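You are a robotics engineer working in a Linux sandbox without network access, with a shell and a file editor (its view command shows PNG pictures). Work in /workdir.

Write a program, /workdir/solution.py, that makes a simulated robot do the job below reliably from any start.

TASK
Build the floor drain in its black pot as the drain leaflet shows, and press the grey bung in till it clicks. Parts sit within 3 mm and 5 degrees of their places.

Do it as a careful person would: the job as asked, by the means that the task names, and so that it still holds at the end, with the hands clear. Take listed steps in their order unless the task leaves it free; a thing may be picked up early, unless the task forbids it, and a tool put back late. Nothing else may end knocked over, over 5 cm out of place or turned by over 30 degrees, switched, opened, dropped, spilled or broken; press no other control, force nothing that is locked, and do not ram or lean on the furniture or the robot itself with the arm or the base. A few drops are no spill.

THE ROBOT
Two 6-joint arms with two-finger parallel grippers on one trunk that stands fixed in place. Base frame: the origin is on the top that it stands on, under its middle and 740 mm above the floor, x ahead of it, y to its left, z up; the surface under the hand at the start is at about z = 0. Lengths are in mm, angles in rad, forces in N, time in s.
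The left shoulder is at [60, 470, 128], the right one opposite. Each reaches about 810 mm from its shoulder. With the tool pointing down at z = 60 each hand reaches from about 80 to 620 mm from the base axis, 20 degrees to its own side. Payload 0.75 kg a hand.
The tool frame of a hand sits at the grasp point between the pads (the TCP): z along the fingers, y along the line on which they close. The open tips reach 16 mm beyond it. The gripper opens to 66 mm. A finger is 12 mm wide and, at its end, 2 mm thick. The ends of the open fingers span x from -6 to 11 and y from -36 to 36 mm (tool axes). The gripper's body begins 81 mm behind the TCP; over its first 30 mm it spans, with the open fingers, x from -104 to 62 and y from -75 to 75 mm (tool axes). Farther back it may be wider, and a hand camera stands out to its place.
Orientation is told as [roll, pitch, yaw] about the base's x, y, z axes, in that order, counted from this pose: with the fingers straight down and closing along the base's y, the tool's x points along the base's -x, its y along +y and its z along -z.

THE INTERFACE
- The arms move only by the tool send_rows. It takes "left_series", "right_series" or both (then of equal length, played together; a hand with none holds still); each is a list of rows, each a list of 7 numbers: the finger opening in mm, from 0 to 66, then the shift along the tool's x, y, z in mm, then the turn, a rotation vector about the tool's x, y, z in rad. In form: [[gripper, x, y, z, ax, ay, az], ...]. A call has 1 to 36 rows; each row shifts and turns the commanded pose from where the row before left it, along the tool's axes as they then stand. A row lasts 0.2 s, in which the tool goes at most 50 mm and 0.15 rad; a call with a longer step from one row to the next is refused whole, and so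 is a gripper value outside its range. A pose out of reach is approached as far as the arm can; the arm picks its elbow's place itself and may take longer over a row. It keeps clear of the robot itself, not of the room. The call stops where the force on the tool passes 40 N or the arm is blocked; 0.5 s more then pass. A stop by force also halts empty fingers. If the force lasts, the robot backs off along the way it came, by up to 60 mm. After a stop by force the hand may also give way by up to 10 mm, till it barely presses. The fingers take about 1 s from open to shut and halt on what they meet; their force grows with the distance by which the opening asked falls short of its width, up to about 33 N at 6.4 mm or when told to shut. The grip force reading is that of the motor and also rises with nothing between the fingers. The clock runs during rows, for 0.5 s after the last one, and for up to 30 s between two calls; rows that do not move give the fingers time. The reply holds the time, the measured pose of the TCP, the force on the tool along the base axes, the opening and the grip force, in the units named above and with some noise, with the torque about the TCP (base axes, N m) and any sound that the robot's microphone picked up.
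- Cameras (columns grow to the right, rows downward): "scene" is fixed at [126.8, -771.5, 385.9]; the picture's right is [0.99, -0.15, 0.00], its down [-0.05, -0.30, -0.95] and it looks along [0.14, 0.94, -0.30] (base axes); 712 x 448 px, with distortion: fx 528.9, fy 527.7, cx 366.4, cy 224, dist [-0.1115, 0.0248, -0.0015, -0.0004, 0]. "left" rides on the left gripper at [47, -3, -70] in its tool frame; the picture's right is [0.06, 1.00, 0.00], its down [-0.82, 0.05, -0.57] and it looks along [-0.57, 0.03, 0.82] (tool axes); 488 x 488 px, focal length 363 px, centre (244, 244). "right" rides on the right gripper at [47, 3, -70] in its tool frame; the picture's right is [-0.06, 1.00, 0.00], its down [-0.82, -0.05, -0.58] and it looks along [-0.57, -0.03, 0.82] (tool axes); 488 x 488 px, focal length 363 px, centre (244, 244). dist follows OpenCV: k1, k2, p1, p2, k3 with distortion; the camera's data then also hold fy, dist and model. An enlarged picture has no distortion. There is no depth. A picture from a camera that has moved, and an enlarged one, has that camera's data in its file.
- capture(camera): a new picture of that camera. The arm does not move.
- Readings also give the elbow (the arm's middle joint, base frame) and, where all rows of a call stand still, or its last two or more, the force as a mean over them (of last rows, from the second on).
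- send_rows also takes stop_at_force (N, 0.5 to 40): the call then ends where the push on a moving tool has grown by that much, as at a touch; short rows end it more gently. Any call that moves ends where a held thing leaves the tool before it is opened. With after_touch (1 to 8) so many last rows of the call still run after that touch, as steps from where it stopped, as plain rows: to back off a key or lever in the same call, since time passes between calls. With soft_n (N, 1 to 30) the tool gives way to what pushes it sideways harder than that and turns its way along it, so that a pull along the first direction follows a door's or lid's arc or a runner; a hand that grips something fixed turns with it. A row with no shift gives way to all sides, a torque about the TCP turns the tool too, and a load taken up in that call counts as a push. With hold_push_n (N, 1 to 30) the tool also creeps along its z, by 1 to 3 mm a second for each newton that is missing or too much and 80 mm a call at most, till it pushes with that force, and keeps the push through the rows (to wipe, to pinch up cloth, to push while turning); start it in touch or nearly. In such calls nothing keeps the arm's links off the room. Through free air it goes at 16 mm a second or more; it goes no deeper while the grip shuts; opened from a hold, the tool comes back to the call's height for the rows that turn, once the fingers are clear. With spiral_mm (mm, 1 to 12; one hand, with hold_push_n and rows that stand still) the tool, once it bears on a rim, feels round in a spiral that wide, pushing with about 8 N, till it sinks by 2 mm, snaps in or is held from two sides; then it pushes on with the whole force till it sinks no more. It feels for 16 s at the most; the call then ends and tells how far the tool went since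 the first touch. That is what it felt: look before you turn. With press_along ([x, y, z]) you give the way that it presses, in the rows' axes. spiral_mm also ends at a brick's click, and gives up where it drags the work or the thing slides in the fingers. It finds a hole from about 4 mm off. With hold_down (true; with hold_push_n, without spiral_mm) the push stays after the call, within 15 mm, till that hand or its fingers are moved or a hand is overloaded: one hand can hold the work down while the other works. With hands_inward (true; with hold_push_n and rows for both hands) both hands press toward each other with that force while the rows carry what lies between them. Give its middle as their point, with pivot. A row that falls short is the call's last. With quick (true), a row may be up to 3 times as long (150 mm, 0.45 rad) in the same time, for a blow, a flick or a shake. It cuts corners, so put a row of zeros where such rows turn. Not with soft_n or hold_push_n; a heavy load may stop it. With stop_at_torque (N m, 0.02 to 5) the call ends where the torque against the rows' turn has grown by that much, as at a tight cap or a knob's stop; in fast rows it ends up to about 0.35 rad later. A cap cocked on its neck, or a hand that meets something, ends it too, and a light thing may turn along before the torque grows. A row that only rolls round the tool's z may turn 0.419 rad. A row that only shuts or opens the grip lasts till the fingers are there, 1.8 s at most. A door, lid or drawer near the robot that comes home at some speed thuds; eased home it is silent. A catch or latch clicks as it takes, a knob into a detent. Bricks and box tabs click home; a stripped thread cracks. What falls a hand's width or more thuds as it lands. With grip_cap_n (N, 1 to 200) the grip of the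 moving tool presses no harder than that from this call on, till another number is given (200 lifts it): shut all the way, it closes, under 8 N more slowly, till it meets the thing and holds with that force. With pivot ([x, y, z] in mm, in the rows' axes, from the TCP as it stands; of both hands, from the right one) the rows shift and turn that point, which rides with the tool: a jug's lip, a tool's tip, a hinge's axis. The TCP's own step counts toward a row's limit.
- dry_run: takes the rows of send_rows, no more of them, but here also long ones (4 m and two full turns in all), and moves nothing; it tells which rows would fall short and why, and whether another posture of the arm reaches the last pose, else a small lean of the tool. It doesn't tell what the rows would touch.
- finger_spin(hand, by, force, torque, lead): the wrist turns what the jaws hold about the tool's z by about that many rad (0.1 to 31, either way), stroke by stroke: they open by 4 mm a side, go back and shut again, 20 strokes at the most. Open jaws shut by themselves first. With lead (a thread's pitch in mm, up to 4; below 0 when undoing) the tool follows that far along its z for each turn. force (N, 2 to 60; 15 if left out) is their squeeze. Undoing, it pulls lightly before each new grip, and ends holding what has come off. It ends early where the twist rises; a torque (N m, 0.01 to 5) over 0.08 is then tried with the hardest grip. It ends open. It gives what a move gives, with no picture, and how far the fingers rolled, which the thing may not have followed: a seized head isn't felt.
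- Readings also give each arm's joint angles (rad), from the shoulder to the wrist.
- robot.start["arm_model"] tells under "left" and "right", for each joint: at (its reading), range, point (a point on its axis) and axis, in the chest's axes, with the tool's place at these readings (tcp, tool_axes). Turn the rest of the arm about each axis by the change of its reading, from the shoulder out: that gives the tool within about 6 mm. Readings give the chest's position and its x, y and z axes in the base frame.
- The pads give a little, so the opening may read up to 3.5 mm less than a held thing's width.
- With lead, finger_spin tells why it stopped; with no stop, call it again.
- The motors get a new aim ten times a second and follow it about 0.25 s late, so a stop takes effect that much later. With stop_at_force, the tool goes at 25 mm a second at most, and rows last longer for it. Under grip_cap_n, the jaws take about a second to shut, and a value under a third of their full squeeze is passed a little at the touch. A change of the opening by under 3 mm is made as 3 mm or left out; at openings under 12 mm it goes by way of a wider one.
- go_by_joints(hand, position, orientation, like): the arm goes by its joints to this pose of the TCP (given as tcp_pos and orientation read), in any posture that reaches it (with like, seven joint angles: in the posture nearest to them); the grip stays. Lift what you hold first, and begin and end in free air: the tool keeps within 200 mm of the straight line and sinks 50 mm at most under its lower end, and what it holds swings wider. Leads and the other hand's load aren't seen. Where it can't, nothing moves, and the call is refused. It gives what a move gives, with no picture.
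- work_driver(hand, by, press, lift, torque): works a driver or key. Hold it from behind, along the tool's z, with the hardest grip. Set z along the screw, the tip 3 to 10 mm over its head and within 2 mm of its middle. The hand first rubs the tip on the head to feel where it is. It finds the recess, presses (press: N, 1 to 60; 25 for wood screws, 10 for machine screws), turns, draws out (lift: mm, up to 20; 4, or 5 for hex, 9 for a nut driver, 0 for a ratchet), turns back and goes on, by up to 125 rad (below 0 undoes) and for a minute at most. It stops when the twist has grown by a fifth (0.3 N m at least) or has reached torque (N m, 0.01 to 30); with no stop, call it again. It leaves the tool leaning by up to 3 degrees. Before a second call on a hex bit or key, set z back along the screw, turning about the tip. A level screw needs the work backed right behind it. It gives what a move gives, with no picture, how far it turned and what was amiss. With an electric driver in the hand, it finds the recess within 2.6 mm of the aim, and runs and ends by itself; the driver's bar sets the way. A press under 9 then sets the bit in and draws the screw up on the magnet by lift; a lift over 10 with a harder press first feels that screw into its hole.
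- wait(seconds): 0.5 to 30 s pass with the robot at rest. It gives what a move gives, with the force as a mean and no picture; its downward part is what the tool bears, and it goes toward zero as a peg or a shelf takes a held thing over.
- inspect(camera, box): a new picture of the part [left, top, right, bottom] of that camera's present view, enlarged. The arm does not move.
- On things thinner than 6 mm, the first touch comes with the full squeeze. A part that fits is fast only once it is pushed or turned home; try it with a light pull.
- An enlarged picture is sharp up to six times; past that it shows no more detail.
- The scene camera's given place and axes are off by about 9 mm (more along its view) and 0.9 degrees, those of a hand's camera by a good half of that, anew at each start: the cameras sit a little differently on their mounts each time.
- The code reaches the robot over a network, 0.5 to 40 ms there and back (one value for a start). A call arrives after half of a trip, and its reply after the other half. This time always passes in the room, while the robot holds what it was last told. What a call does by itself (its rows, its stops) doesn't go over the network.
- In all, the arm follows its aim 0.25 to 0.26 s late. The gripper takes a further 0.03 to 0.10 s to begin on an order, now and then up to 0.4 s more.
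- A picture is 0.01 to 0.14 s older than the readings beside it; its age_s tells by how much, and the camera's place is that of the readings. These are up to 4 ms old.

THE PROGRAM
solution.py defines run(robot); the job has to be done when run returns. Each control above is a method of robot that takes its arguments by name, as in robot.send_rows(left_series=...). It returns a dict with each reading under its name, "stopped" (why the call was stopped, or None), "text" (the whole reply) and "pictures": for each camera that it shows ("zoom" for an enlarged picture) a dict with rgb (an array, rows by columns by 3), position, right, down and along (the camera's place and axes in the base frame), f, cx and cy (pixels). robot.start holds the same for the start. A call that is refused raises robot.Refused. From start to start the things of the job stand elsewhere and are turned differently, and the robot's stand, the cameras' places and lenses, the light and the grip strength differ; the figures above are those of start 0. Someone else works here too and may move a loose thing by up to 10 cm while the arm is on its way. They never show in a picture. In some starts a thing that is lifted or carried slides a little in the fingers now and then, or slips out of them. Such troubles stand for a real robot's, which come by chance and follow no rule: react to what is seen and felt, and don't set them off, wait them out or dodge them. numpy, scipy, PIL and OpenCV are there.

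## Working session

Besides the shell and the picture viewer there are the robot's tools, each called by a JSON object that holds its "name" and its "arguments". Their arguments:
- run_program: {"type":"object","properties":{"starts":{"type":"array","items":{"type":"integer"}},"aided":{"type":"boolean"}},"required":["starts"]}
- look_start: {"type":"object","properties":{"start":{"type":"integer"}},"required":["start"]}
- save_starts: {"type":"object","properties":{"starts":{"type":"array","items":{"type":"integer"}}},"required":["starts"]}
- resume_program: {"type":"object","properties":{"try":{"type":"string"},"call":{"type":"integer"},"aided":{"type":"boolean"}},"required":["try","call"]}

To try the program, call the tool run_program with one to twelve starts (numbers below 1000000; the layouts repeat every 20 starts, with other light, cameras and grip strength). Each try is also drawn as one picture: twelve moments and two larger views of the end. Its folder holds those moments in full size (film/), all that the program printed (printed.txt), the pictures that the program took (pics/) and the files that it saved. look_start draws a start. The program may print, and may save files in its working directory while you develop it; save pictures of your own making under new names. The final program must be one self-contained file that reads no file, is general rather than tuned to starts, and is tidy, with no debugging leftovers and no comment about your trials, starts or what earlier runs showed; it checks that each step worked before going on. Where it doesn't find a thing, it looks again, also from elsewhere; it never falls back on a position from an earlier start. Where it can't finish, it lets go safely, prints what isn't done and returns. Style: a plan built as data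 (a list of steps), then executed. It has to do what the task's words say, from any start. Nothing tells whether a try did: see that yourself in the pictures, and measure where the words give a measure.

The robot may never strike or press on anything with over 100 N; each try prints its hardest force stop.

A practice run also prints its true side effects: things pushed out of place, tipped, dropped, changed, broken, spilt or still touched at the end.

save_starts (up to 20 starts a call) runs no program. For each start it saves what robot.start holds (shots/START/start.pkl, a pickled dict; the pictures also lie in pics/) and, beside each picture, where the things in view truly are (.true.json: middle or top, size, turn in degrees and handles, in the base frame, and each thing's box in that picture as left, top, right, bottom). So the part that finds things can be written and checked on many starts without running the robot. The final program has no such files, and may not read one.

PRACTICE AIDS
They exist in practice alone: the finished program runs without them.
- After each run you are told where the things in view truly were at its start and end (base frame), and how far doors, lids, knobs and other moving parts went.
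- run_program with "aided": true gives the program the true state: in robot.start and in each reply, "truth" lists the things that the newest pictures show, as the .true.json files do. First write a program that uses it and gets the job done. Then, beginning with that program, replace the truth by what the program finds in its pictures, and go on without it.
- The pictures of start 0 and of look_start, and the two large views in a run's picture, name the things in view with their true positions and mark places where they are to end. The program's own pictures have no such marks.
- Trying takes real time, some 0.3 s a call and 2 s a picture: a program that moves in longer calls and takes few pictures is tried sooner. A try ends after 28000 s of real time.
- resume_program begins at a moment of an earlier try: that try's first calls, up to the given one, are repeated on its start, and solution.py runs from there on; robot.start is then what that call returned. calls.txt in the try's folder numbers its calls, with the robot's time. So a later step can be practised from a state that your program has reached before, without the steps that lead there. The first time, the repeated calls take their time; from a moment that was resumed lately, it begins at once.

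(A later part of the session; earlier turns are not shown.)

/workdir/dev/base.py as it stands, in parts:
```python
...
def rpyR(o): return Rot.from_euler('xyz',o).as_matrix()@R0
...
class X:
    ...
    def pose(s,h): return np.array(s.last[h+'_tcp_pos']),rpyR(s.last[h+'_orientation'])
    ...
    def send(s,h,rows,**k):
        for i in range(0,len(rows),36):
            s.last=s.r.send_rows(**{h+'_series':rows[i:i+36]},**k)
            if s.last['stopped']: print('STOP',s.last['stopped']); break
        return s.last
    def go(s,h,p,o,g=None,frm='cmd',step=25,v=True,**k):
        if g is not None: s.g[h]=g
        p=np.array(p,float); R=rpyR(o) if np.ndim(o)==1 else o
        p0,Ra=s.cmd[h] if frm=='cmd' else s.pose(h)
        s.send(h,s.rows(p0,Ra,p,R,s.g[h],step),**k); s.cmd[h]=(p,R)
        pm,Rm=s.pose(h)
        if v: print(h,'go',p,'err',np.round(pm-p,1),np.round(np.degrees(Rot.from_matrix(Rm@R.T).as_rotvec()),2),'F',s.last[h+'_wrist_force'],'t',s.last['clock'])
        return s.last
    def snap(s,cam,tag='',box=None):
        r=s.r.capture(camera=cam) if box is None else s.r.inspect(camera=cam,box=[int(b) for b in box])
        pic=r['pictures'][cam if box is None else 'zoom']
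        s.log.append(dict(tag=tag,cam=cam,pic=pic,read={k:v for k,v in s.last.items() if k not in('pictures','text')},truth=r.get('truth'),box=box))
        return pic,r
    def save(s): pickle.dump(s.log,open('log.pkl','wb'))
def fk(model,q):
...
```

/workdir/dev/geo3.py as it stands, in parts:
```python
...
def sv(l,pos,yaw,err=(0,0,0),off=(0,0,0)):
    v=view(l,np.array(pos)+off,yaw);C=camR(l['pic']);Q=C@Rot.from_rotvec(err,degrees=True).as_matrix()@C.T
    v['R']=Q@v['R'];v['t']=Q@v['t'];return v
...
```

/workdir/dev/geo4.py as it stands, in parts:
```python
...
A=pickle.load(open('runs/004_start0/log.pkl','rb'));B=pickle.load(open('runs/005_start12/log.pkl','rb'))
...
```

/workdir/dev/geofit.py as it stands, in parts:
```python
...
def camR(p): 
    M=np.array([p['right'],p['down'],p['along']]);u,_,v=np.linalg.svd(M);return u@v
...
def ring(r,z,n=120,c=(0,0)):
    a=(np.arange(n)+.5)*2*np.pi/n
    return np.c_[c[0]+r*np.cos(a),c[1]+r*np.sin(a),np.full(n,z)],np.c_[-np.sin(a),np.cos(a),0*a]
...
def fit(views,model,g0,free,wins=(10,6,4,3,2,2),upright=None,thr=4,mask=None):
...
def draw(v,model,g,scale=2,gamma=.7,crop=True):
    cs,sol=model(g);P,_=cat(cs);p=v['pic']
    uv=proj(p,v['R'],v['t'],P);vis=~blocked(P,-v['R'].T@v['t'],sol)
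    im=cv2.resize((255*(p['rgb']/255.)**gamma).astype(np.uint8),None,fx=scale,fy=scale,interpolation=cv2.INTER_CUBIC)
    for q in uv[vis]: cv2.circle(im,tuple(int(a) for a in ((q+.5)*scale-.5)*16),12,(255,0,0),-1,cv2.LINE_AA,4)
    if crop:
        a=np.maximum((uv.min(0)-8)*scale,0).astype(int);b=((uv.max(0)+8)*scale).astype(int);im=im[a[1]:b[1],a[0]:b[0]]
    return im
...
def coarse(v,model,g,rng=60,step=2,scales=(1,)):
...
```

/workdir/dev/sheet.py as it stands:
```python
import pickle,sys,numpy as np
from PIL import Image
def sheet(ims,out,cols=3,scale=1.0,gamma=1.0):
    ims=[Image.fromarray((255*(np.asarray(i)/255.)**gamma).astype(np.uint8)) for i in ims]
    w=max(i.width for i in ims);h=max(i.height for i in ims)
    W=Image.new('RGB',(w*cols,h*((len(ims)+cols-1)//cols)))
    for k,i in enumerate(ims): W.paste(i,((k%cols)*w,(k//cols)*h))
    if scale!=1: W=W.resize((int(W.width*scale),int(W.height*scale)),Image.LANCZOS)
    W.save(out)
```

View /workdir/v/a.png

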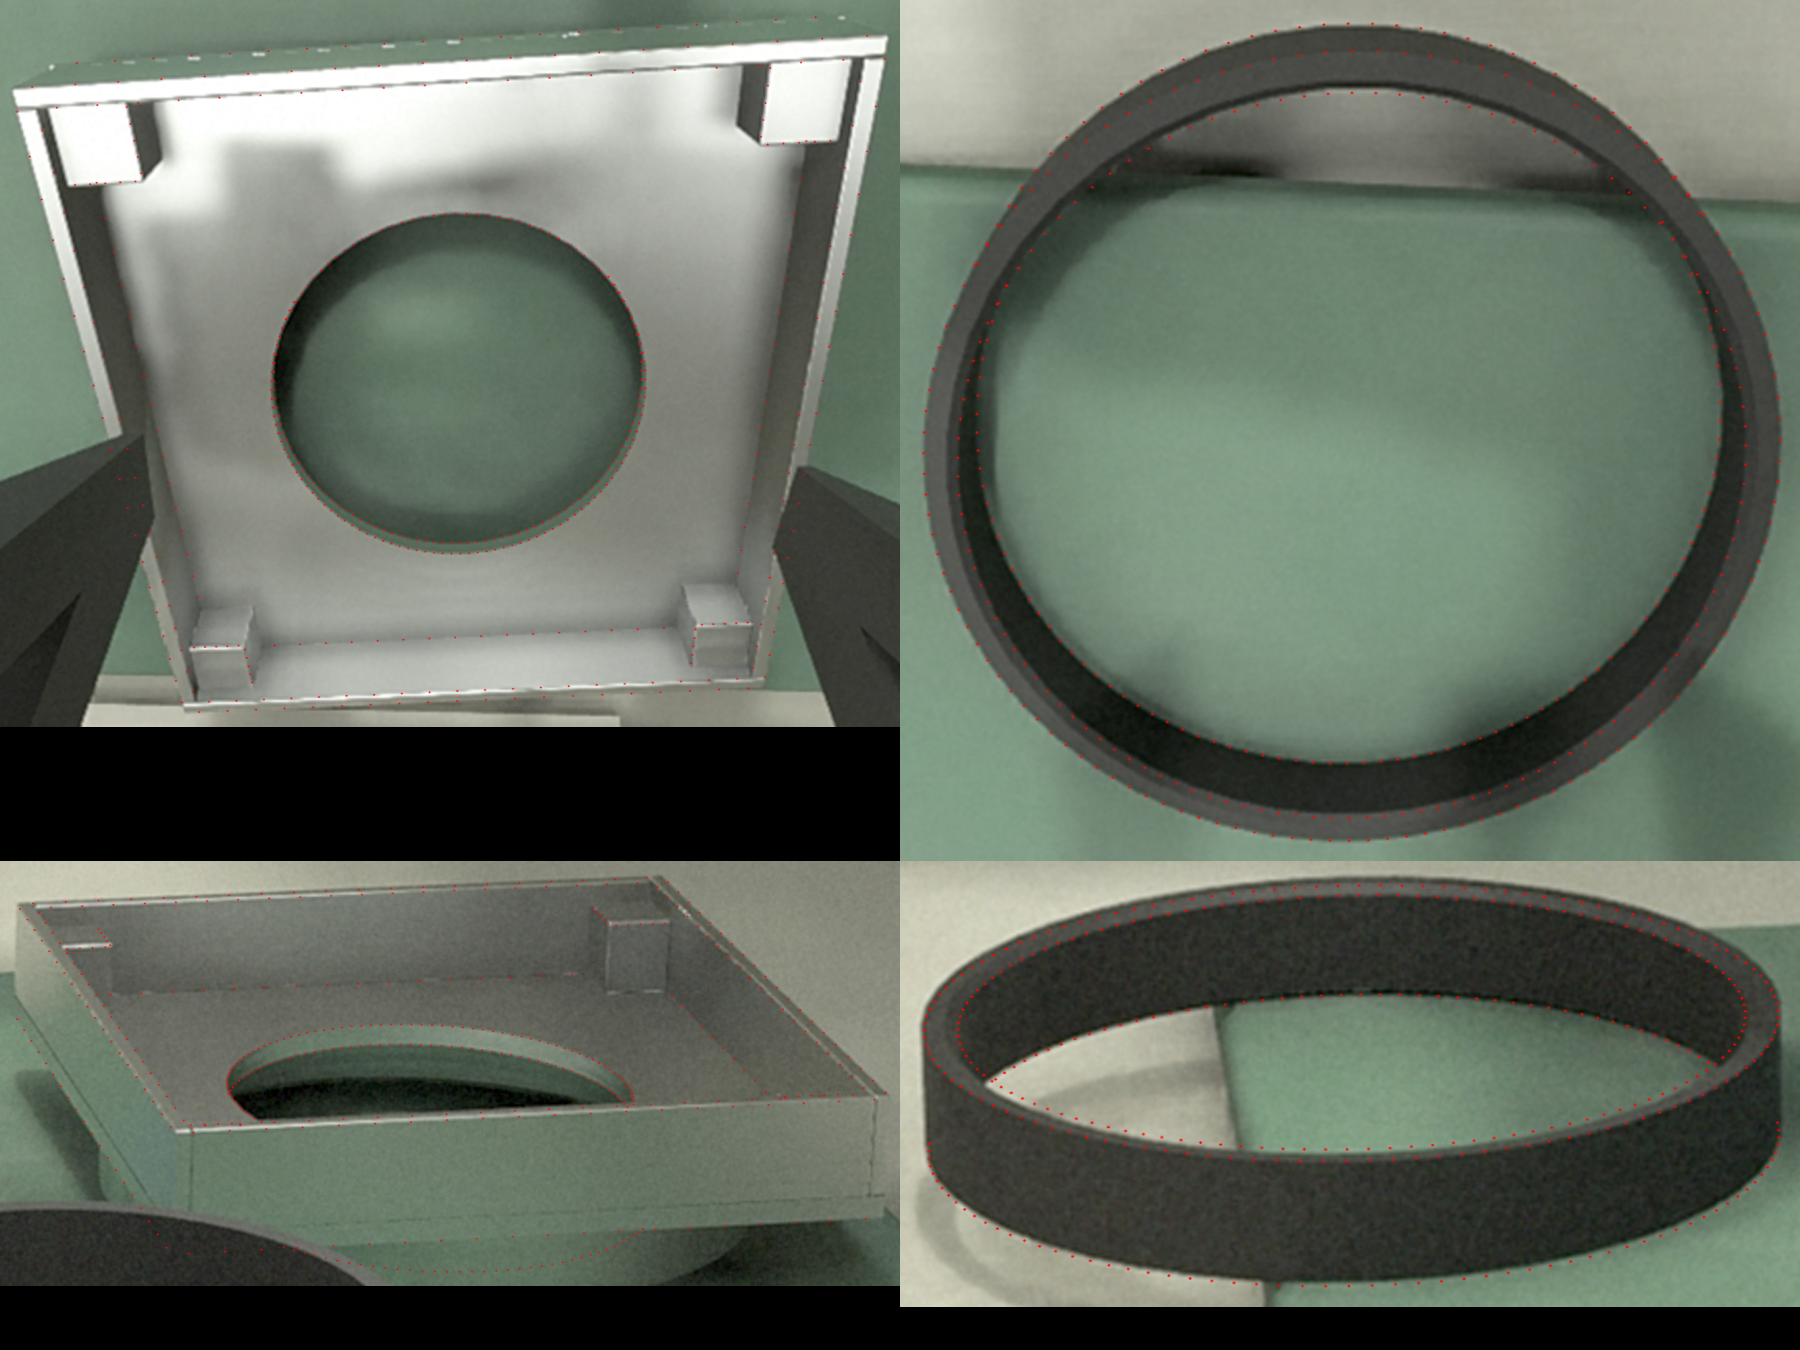

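```bash
cd /workdir; cat > dev/geo5.py <<'E'
exec(open('dev/geo4.py').read().split("g=dict(z0=14")[0])
g=dict(z0=14.5,w=59.3,zf=18.5,rh=36,rs=57,b=47.5,zb=32)
V=[v1,v2,v3]
g=fit(V,frame,g,list(g),wins=(5,4,3,3,2,2))
print({k:round(float(a),2) for k,a in g.items()},[round(float(np.median(abs(v['d'][v['ok']]))),2) for v in V])
ims=[]
for v in V[1:2]:
    im=draw(v,frame,g,3);s=800/max(im.shape[:2]);ims.append(cv2.resize(im,None,fx=s,fy=s,interpolation=cv2.INTER_AREA))
def collar(g): return [ring(53.5,0),ring(53.5,g['zt']),ring(g['rt'],16),ring(g['ri'],16),ring(g['ri'],g['zc'])],[(g['ri'],53.5,g['zc'],g['zt']),(g['ri'],g['rt'],g['zc'],16),(g['ri']+1.5,53.5,0,g['zt'])]
g=dict(ri=49.5,zc=1,zt=14.5,rt=52)
V=[sv(A[1],[194,256,10],0,off=(-11,13,-12)),sv(A[9],[194,256,10],0,(3.5,0,2)),sv(B[7],[164,250,10],0,(1,0,0)),sv(B[9],[164,250,10],0,(1,0,0))]
for v in V:
    v['rw']=np.array([3,3,3]);coarse(v,collar,g,rng=90,scales=np.arange(.94,1.07,.005));fit([v],collar,g,[],wins=(6,4,3));v['rw']=np.array([.3,.3,3])
g=fit(V,collar,g,list(g),wins=(5,4,3,3,2,2))
print({k:round(float(a),2) for k,a in g.items()},[round(float(np.median(abs(v['d'][v['ok']]))),2) for v in V])
for v in V: print(np.round(Rot.from_matrix(camR(v['pic']).T@v['R']).as_rotvec(degrees=True),1))
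for v in V[0:1]:
    im=draw(v,collar,g,3,gamma=.5);s=800/max(im.shape[:2]);ims.append(cv2.resize(im,None,fx=s,fy=s,interpolation=cv2.INTER_AREA))
def tube(g): return [ring(17,0),ring(42,46),ring(42,49),ring(27.5,49),ring(27.5,59),ring(g['rt'],59),ring(24,g['zc']),ring(g['rs'],g['zs'])],[(14,17,0,39),(24,42,46,49),(24,27.5,39,59),(0,g['rs'],g['zs'],46)]
g=dict(rt=25,zc=58,rs=33,zs=41)
V=[sv(B[2],[205,-85,10],0),sv(A[3],[255,-135,10],0),sv(B[23],[205,-85,10],0),sv(B[25],[205,-85,10],0)]
for v in V: coarse(v,tube,g,rng=90,scales=np.arange(.94,1.07,.005));fit([v],tube,g,[],wins=(6,4,3))
g=fit(V,tube,g,['rt','zc'],wins=(3,3,2,2));print(g)
im=draw(V[0],tube,g,3,gamma=1.2);s=600/max(im.shape[:2]);ims.append(cv2.resize(im,None,fx=s,fy=s,interpolation=cv2.INTER_AREA))
def bung(g): return [ring(g['rb'],g['zb']),ring(24,10),ring(24,11.8),ring(8,13,60),ring(8,28.5,60),ring(6.5,30,60)],[(0,g['rb'],0,10),(0,24,10,11.8),(0,8,0,28.5)]
g=dict(rb=19,zb=2)
V=[sv(B[4],[235,-300,0],0)]
for v in V: coarse(v,bung,g,rng=90,scales=np.arange(.94,1.07,.005));fit([v],bung,g,[],wins=(6,4,3))
im=draw(V[0],bung,g,3,gamma=.5);s=600/max(im.shape[:2]);ims.append(cv2.resize(im,None,fx=s,fy=s,interpolation=cv2.INTER_AREA))
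sheet(ims,'v/a.png',cols=2)
E
python3 dev/geo5.py
```

```text
{'z0': 14.5, 'w': 59.13, 'zf': 18.43, 'rh': 35.83, 'rs': 57.55, 'b': 47.33, 'zb': 31.75} [0.18, 0.26, 0.12]
{'ri': 49.4, 'zc': 1.96, 'zt': 16.04, 'rt': 53.55} [0.24, 0.25, 0.24, 0.59]
[-0.2  0.6  0. ]
[ 3.4 -0.5  2.3]
[ 0.4 -0.4  0.9]
[ 1.2 -1.9  2.2]
{'rt': np.float64(24.8879327962524), 'zc': np.float64(57.84267728921441), 'rs': 33, 'zs': 41}
```

View /workdir/v/a.png

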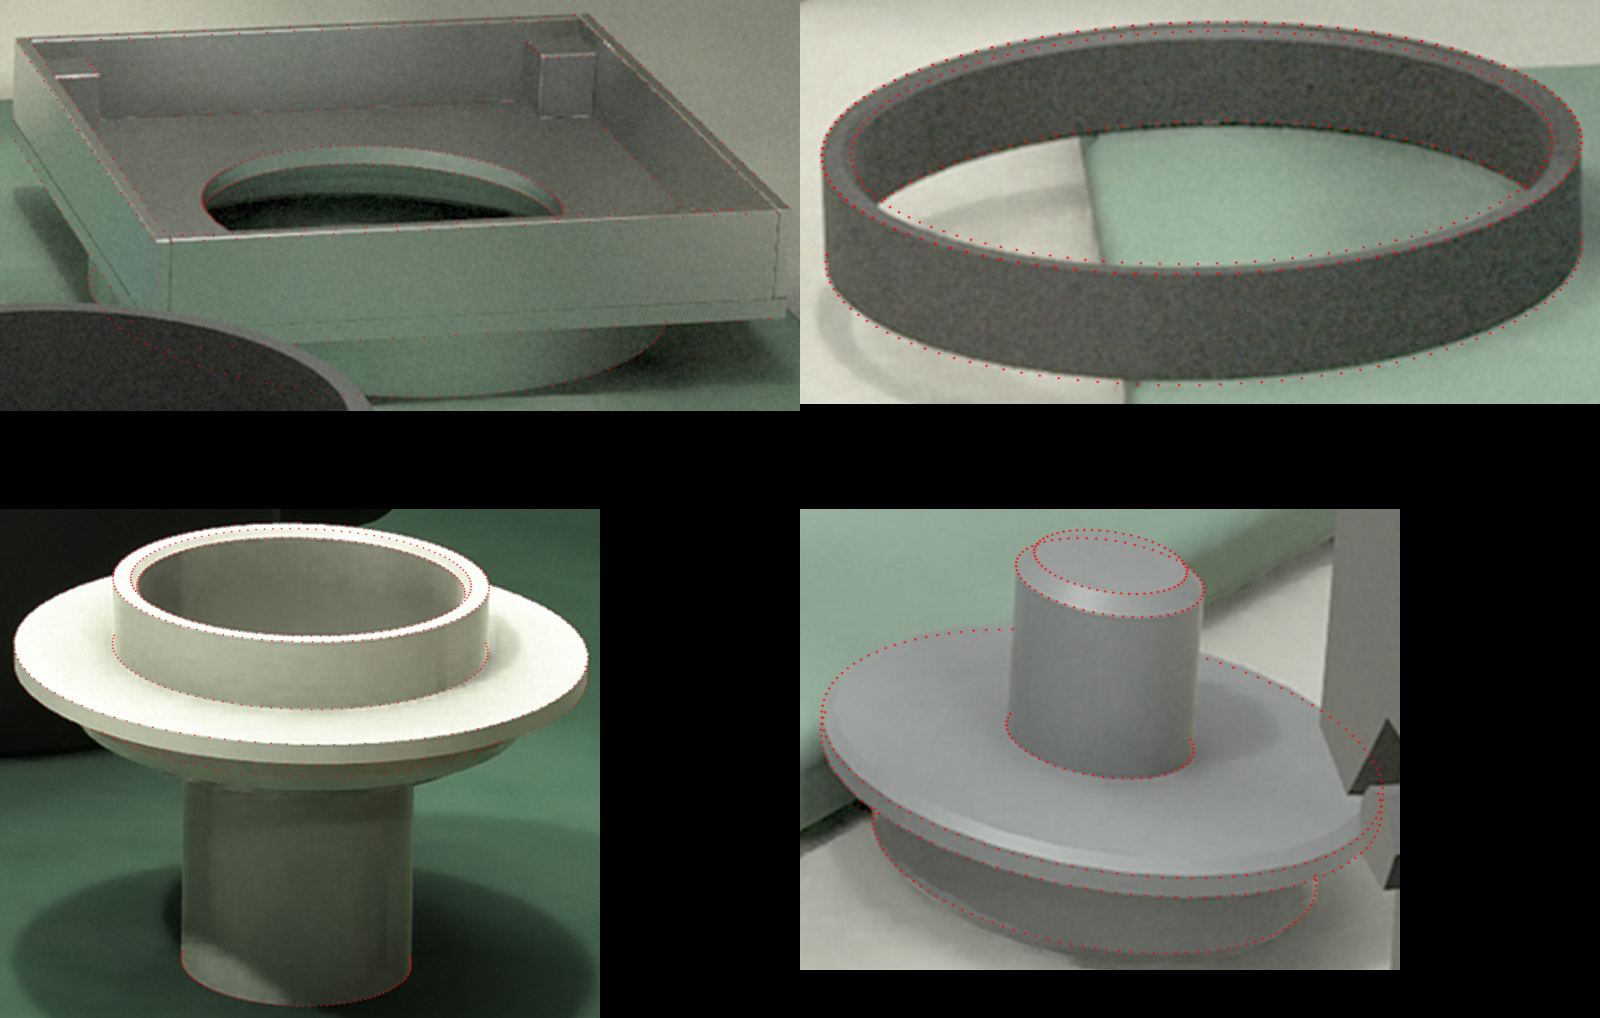

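```bash
cd /workdir; cat dev/base.py > solution.py; cat >> solution.py <<'E'
def run(robot):
    x=X(robot);rng=np.random.default_rng(0)
    T={t['name']:t for t in robot.start['truth']}
    M=robot.start['arm_model'];D=[]
    park={'left':[250,330,260],'right':[250,-330,260]}
    for h in park: x.go(h,park[h],[0,0,0])
    pot=np.array(T['drain pot']['centre'])-[19,0,0]
    for h,sg in(('left',1),('right',-1)):
        x.go(h,[60,sg*200,200],[0,0,0],v=False)
        for g in (66,48,28,9,0):
            x.g[h]=g;x.send(h,[[g,0,0,0,0,0,0]]*3);x.snap(h,'fingers %d'%g)
        x.g[h]=66
        other=np.array(T['square frame' if sg>0 else 'steel grate']['centre'])
        for i in range(22):
            c=pot+(other-pot)*rng.uniform(.25,.6)
            yaw=rng.uniform(-1.0,1.0);z=rng.uniform(170,260)
            o=[rng.uniform(-.15,.15),rng.uniform(-.05,.35),yaw]
            R=rpyR(o);d=R@np.array([-.45,0,.89]);cam=c-d*(z+60-c[2])/-d[2]
            p=cam-R@np.array([47,0,-70])
            x.go(h,p,o,v=False);x.snap(h,'cal')
        # backlash probes
        x.go(h,pot+[-10,sg*50,150],[0,0.2,0],v=False)
        p0,Ra=x.cmd[h];J=fk(M[h],x.last[h+'_joint angles'])[2]
        for j in (0,3,4,5):
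            for a in (.03,0,-.03,0):
                d=J[:,j]*a
                x.go(h,p0+d[:3],Rot.from_rotvec(d[3:]).as_matrix()@Ra,v=False)
                if a==0: x.snap(h,'play %d'%j)
        x.go(h,pot+[0,0,100],[0,0,0],v=False)
        p0,Ra=x.cmd[h];J=fk(M[h],x.last[h+'_joint angles'])[2]
        seq=list(np.arange(0,.0251,.001))+list(np.arange(.024,-.0001,-.001))
        for a in seq:
            d=J@(a*np.array([1,0,1,1,1,1]))
            x.go(h,p0+d[:3],Rot.from_rotvec(d[3:]).as_matrix()@Ra,v=False)
            pm,Rm=x.pose(h);pc,Rc=x.cmd[h];Jn=fk(M[h],x.last[h+'_joint angles'])[2]
            e=np.linalg.solve(Jn,np.r_[pc-pm,Rot.from_matrix(Rc@Rm.T).as_rotvec()])
            D.append((h,a,e,x.last[h+'_joint angles'],pm))
        x.go(h,pot+[0,0,200],[0,0,0],v=False)
        x.go(h,park[h],[0,0,0])
    x.log.append(dict(tag='model',M=M));x.save()
    pickle.dump(D,open('fric.pkl','wb'))
E
```

```text
(no output)
```

{"name": "run_program", "arguments": {"starts": [0], "aided": true}}

```text
start 0: the program ran to its end; ended at 247 s after 270 calls; force stops 0; side effects: none; picture: runs/006_start0/film.png
truly, at the start (base frame, mm): trap cup middle [303.0, 187.0, 33.0], turned -16.0 degrees; rubber collar middle [194.0, 256.0, 18.0], turned 12.0 degrees; square frame middle [420.0, 200.0, 28.0], turned -90.0 degrees; dip tube middle [255.0, -135.0, 40.0], turned -90.0 degrees; hair basket middle [245.0, -260.0, 19.0], turned -90.0 degrees; steel grate middle [415.0, -145.0, 26.0], turned -90.0 degrees; hose bung middle [317.0, -263.0, 25.0], turned 27.0 degrees; drain pot middle [329.0, 0.0, 40.0], turned -90.0 degrees; drain board middle [340.0, 0.0, 13.0], turned -90.0 degrees; drain leaflet middle [610.0, 0.0, 133.0], turned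 -90.0 degrees; microfibre cloth middle [409.0, -483.0, 20.0], its own corners [[382.0, -383.0, 3.0], [389.0, -523.0, 2.0], [377.0, -576.0, 27.0], [500.0, -371.0, 2.0]], 31% lying open
truly, at the end (base frame, mm): trap cup middle [303.0, 187.0, 33.0], turned -16.0 degrees; rubber collar middle [194.0, 256.0, 18.0], turned 12.0 degrees; square frame middle [420.0, 200.0, 28.0], turned -90.0 degrees; dip tube middle [255.0, -135.0, 40.0], turned -90.0 degrees; hair basket middle [245.0, -260.0, 19.0], turned -90.0 degrees; steel grate middle [415.0, -145.0, 26.0], turned -90.0 degrees; hose bung middle [317.0, -263.0, 25.0], turned 27.0 degrees; microfibre cloth middle [409.0, -483.0, 20.0], its own corners [[382.0, -383.0, 3.0], [389.0, -523.0, 2.0], [377.0, -576.0, 27.0], [500.0, -371.0, 2.0]], 31% lying open; drain pot middle [329.0, 0.0, 40.0], turned -90.0 degrees; drain board middle [340.0, 0.0, 13.0], turned -90.0 degrees
left go [250. 330. 260.] err [ 2.7 -1.4 -0.4] [-0.29  0.   -0.11] F [2.9, -2.3, 2.7] t 2.8
right go [ 250. -330.  260.] err [ 1.3  4.1 -1.1] [ 0.17 -0.11 -0.11] F [3.8, 3.5, 2.2] t 4.9
left go [250. 330. 260.] err [-35.9  -8.8 -28.2] [-0.51 -0.05 10.2 ] F [2.9, -3.4, 2.2] t 123.4
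right go [ 250. -330.  260.] err [-37.9  -6.8 -10.7] [ 2.49 -3.44 -2.73] F [2.4, 3.5, 2.1] t 247.3
```

```bash
cd /workdir; python3 -c "
import pickle,numpy as np
np.set_printoptions(linewidth=200,suppress=True)
D=pickle.load(open('runs/006_start0/fric.pkl','rb'))
for hh in ('left','right'):
    Q=np.array([d[3] for d in D if d[0]==hh])[:,[0,1,3,4,5,6]];P=np.array([d[4] for d in D if d[0]==hh])
    for j in (0,2,3,4,5): print(hh,j,' '.join('%d'%v for v in np.round((Q[:,j]-Q[0,j])*1000)))
    print(np.round(P[:12]-P[0],1).tolist())
import sys;sys.path.insert(0,'dev')
from sheet import *
L=pickle.load(open('runs/006_start0/log.pkl','rb'))
F=[l for l in L if l['tag'].startswith('fingers')]
print([(l['read'][l['cam']+'_gripper_width'],l['read'][l['cam']+'_tcp_pos'],l['read'][l['cam']+'_orientation']) for l in F])
sheet([F[i]['pic']['rgb'] for i in (0,2,3,4,5,6,8,9)],'v/a.png',cols=4,gamma=0.5)
"
```

```text
left 0 0 0 0 4 4 7 7 7 7 7 9 11 12 12 12 14 14 14 16 19 19 19 19 19 21 21 21 21 21 21 21 21 21 21 19 18 18 16 14 14 14 12 12 11 11 7 7 7 7 5 5
left 2 0 -5 -7 -19 -19 -19 -19 -23 -23 -17 -16 -16 -16 -17 -17 -17 -17 -28 -28 -28 -24 -24 -12 -10 -9 -9 -10 -10 -14 -23 -24 -23 -23 -23 -23 -19 -19 -19 -21 -19 -19 -19 -21 -12 -12 -14 -14 -17 -17 -19 -19
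left 3 0 0 0 0 0 0 0 3 5 5 5 12 10 10 12 12 12 16 16 16 16 23 23 24 24 30 31 31 30 30 24 21 21 21 19 19 19 17 17 10 10 10 10 9 9 9 9 2 2 2 0
left 4 0 0 0 10 10 10 8 19 19 12 12 19 20 20 22 20 20 34 34 31 29 29 24 22 22 26 29 29 31 34 34 27 27 27 24 22 22 22 22 19 19 19 19 5 7 7 8 12 12 12 12
left 5 0 0 2 4 4 5 5 12 12 12 14 14 16 16 16 16 18 18 18 21 21 21 21 21 23 23 23 23 23 23 23 23 23 23 23 21 21 19 18 18 18 18 16 16 16 12 12 12 12 11 11
[[0.0, 0.0, 0.0], [0.5, -0.6, -0.2], [0.4, -0.8, -0.1], [-0.5, -2.4, -0.2], [-0.7, -2.5, -0.2], [-2.2, -3.4, -0.4], [-2.2, -3.5, -0.6], [-3.4, -2.3, -1.2], [-3.6, -2.6, -1.2], [-3.8, -3.0, -2.1], [-4.9, -3.3, -2.7], [-7.0, -2.9, -2.9]]
right 0 0 2 2 2 2 4 5 7 7 9 9 9 9 10 14 14 14 16 17 17 17 21 21 21 23 24 24 26 24 24 23 21 21 19 17 16 16 16 16 14 12 10 9 9 9 7 7 5 5 5 4
right 2 0 0 -5 -5 -7 -12 -14 -14 -12 -11 -11 -11 -9 -9 -9 -9 -9 -7 -5 -5 -2 0 2 0 0 2 2 0 0 0 -2 -2 -2 -2 -2 -2 -4 -4 -4 -7 -9 -11 -11 -11 -11 -11 -11 -12 -14 -14 -14
right 3 0 0 2 2 2 2 2 2 2 2 4 5 7 7 9 11 11 11 11 14 14 14 16 16 18 19 19 19 19 19 19 19 19 19 19 19 19 12 12 12 12 12 12 5 5 5 5 5 5 -2 -2
right 4 0 -2 -2 -2 -2 5 7 7 7 3 8 8 8 8 13 13 13 10 17 13 12 12 12 17 17 17 17 17 17 19 19 15 15 15 15 15 15 13 13 13 13 13 13 13 5 3 3 5 5 5 5
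right 5 0 1 1 1 1 1 3 7 7 8 8 8 8 10 12 12 15 15 17 17 19 21 21 22 22 26 26 26 26 24 24 22 22 21 19 17 17 17 17 17 15 14 12 7 7 5 5 1 1 1 1
[[0.0, 0.0, 0.0], [0.0, 0.8, 0.0], [-0.1, 2.0, -1.3], [-0.1, 2.2, -1.2], [-0.1, 2.3, -1.2], [-1.1, 2.4, -2.3], [-2.1, 3.2, -2.4], [-2.8, 3.4, -2.5], [-2.9, 3.4, -2.6], [-3.4, 3.5, -3.6], [-4.2, 2.9, -3.7], [-4.8, 3.0, -3.9]]
[(66.0, [58.2, 204.4, 200.1], [-0.005, -0.012, 0.0]), (48.0, [58.4, 203.9, 200.2], [-0.007, -0.012, 0.0]), (28.1, [58.8, 203.6, 200.7], [-0.009, -0.016, 0.0]), (8.0, [58.7, 203.2, 200.7], [-0.009, -0.016, 0.0]), (0.0, [58.7, 202.7, 200.7], [-0.009, -0.016, 0.0]), (66.0, [60.2, -204.2, 197.7], [-0.002, -0.01, 0.002]), (48.0, [60.1, -203.8, 198.0], [0.0, -0.01, 0.002]), (28.1, [59.9, -203.7, 198.2], [0.002, -0.012, 0.002]), (8.0, [60.1, -203.0, 198.7], [0.005, -0.012, 0.002]), (0.0, [60.1, -202.8, 198.6], [0.005, -0.012, 0.002])]
```

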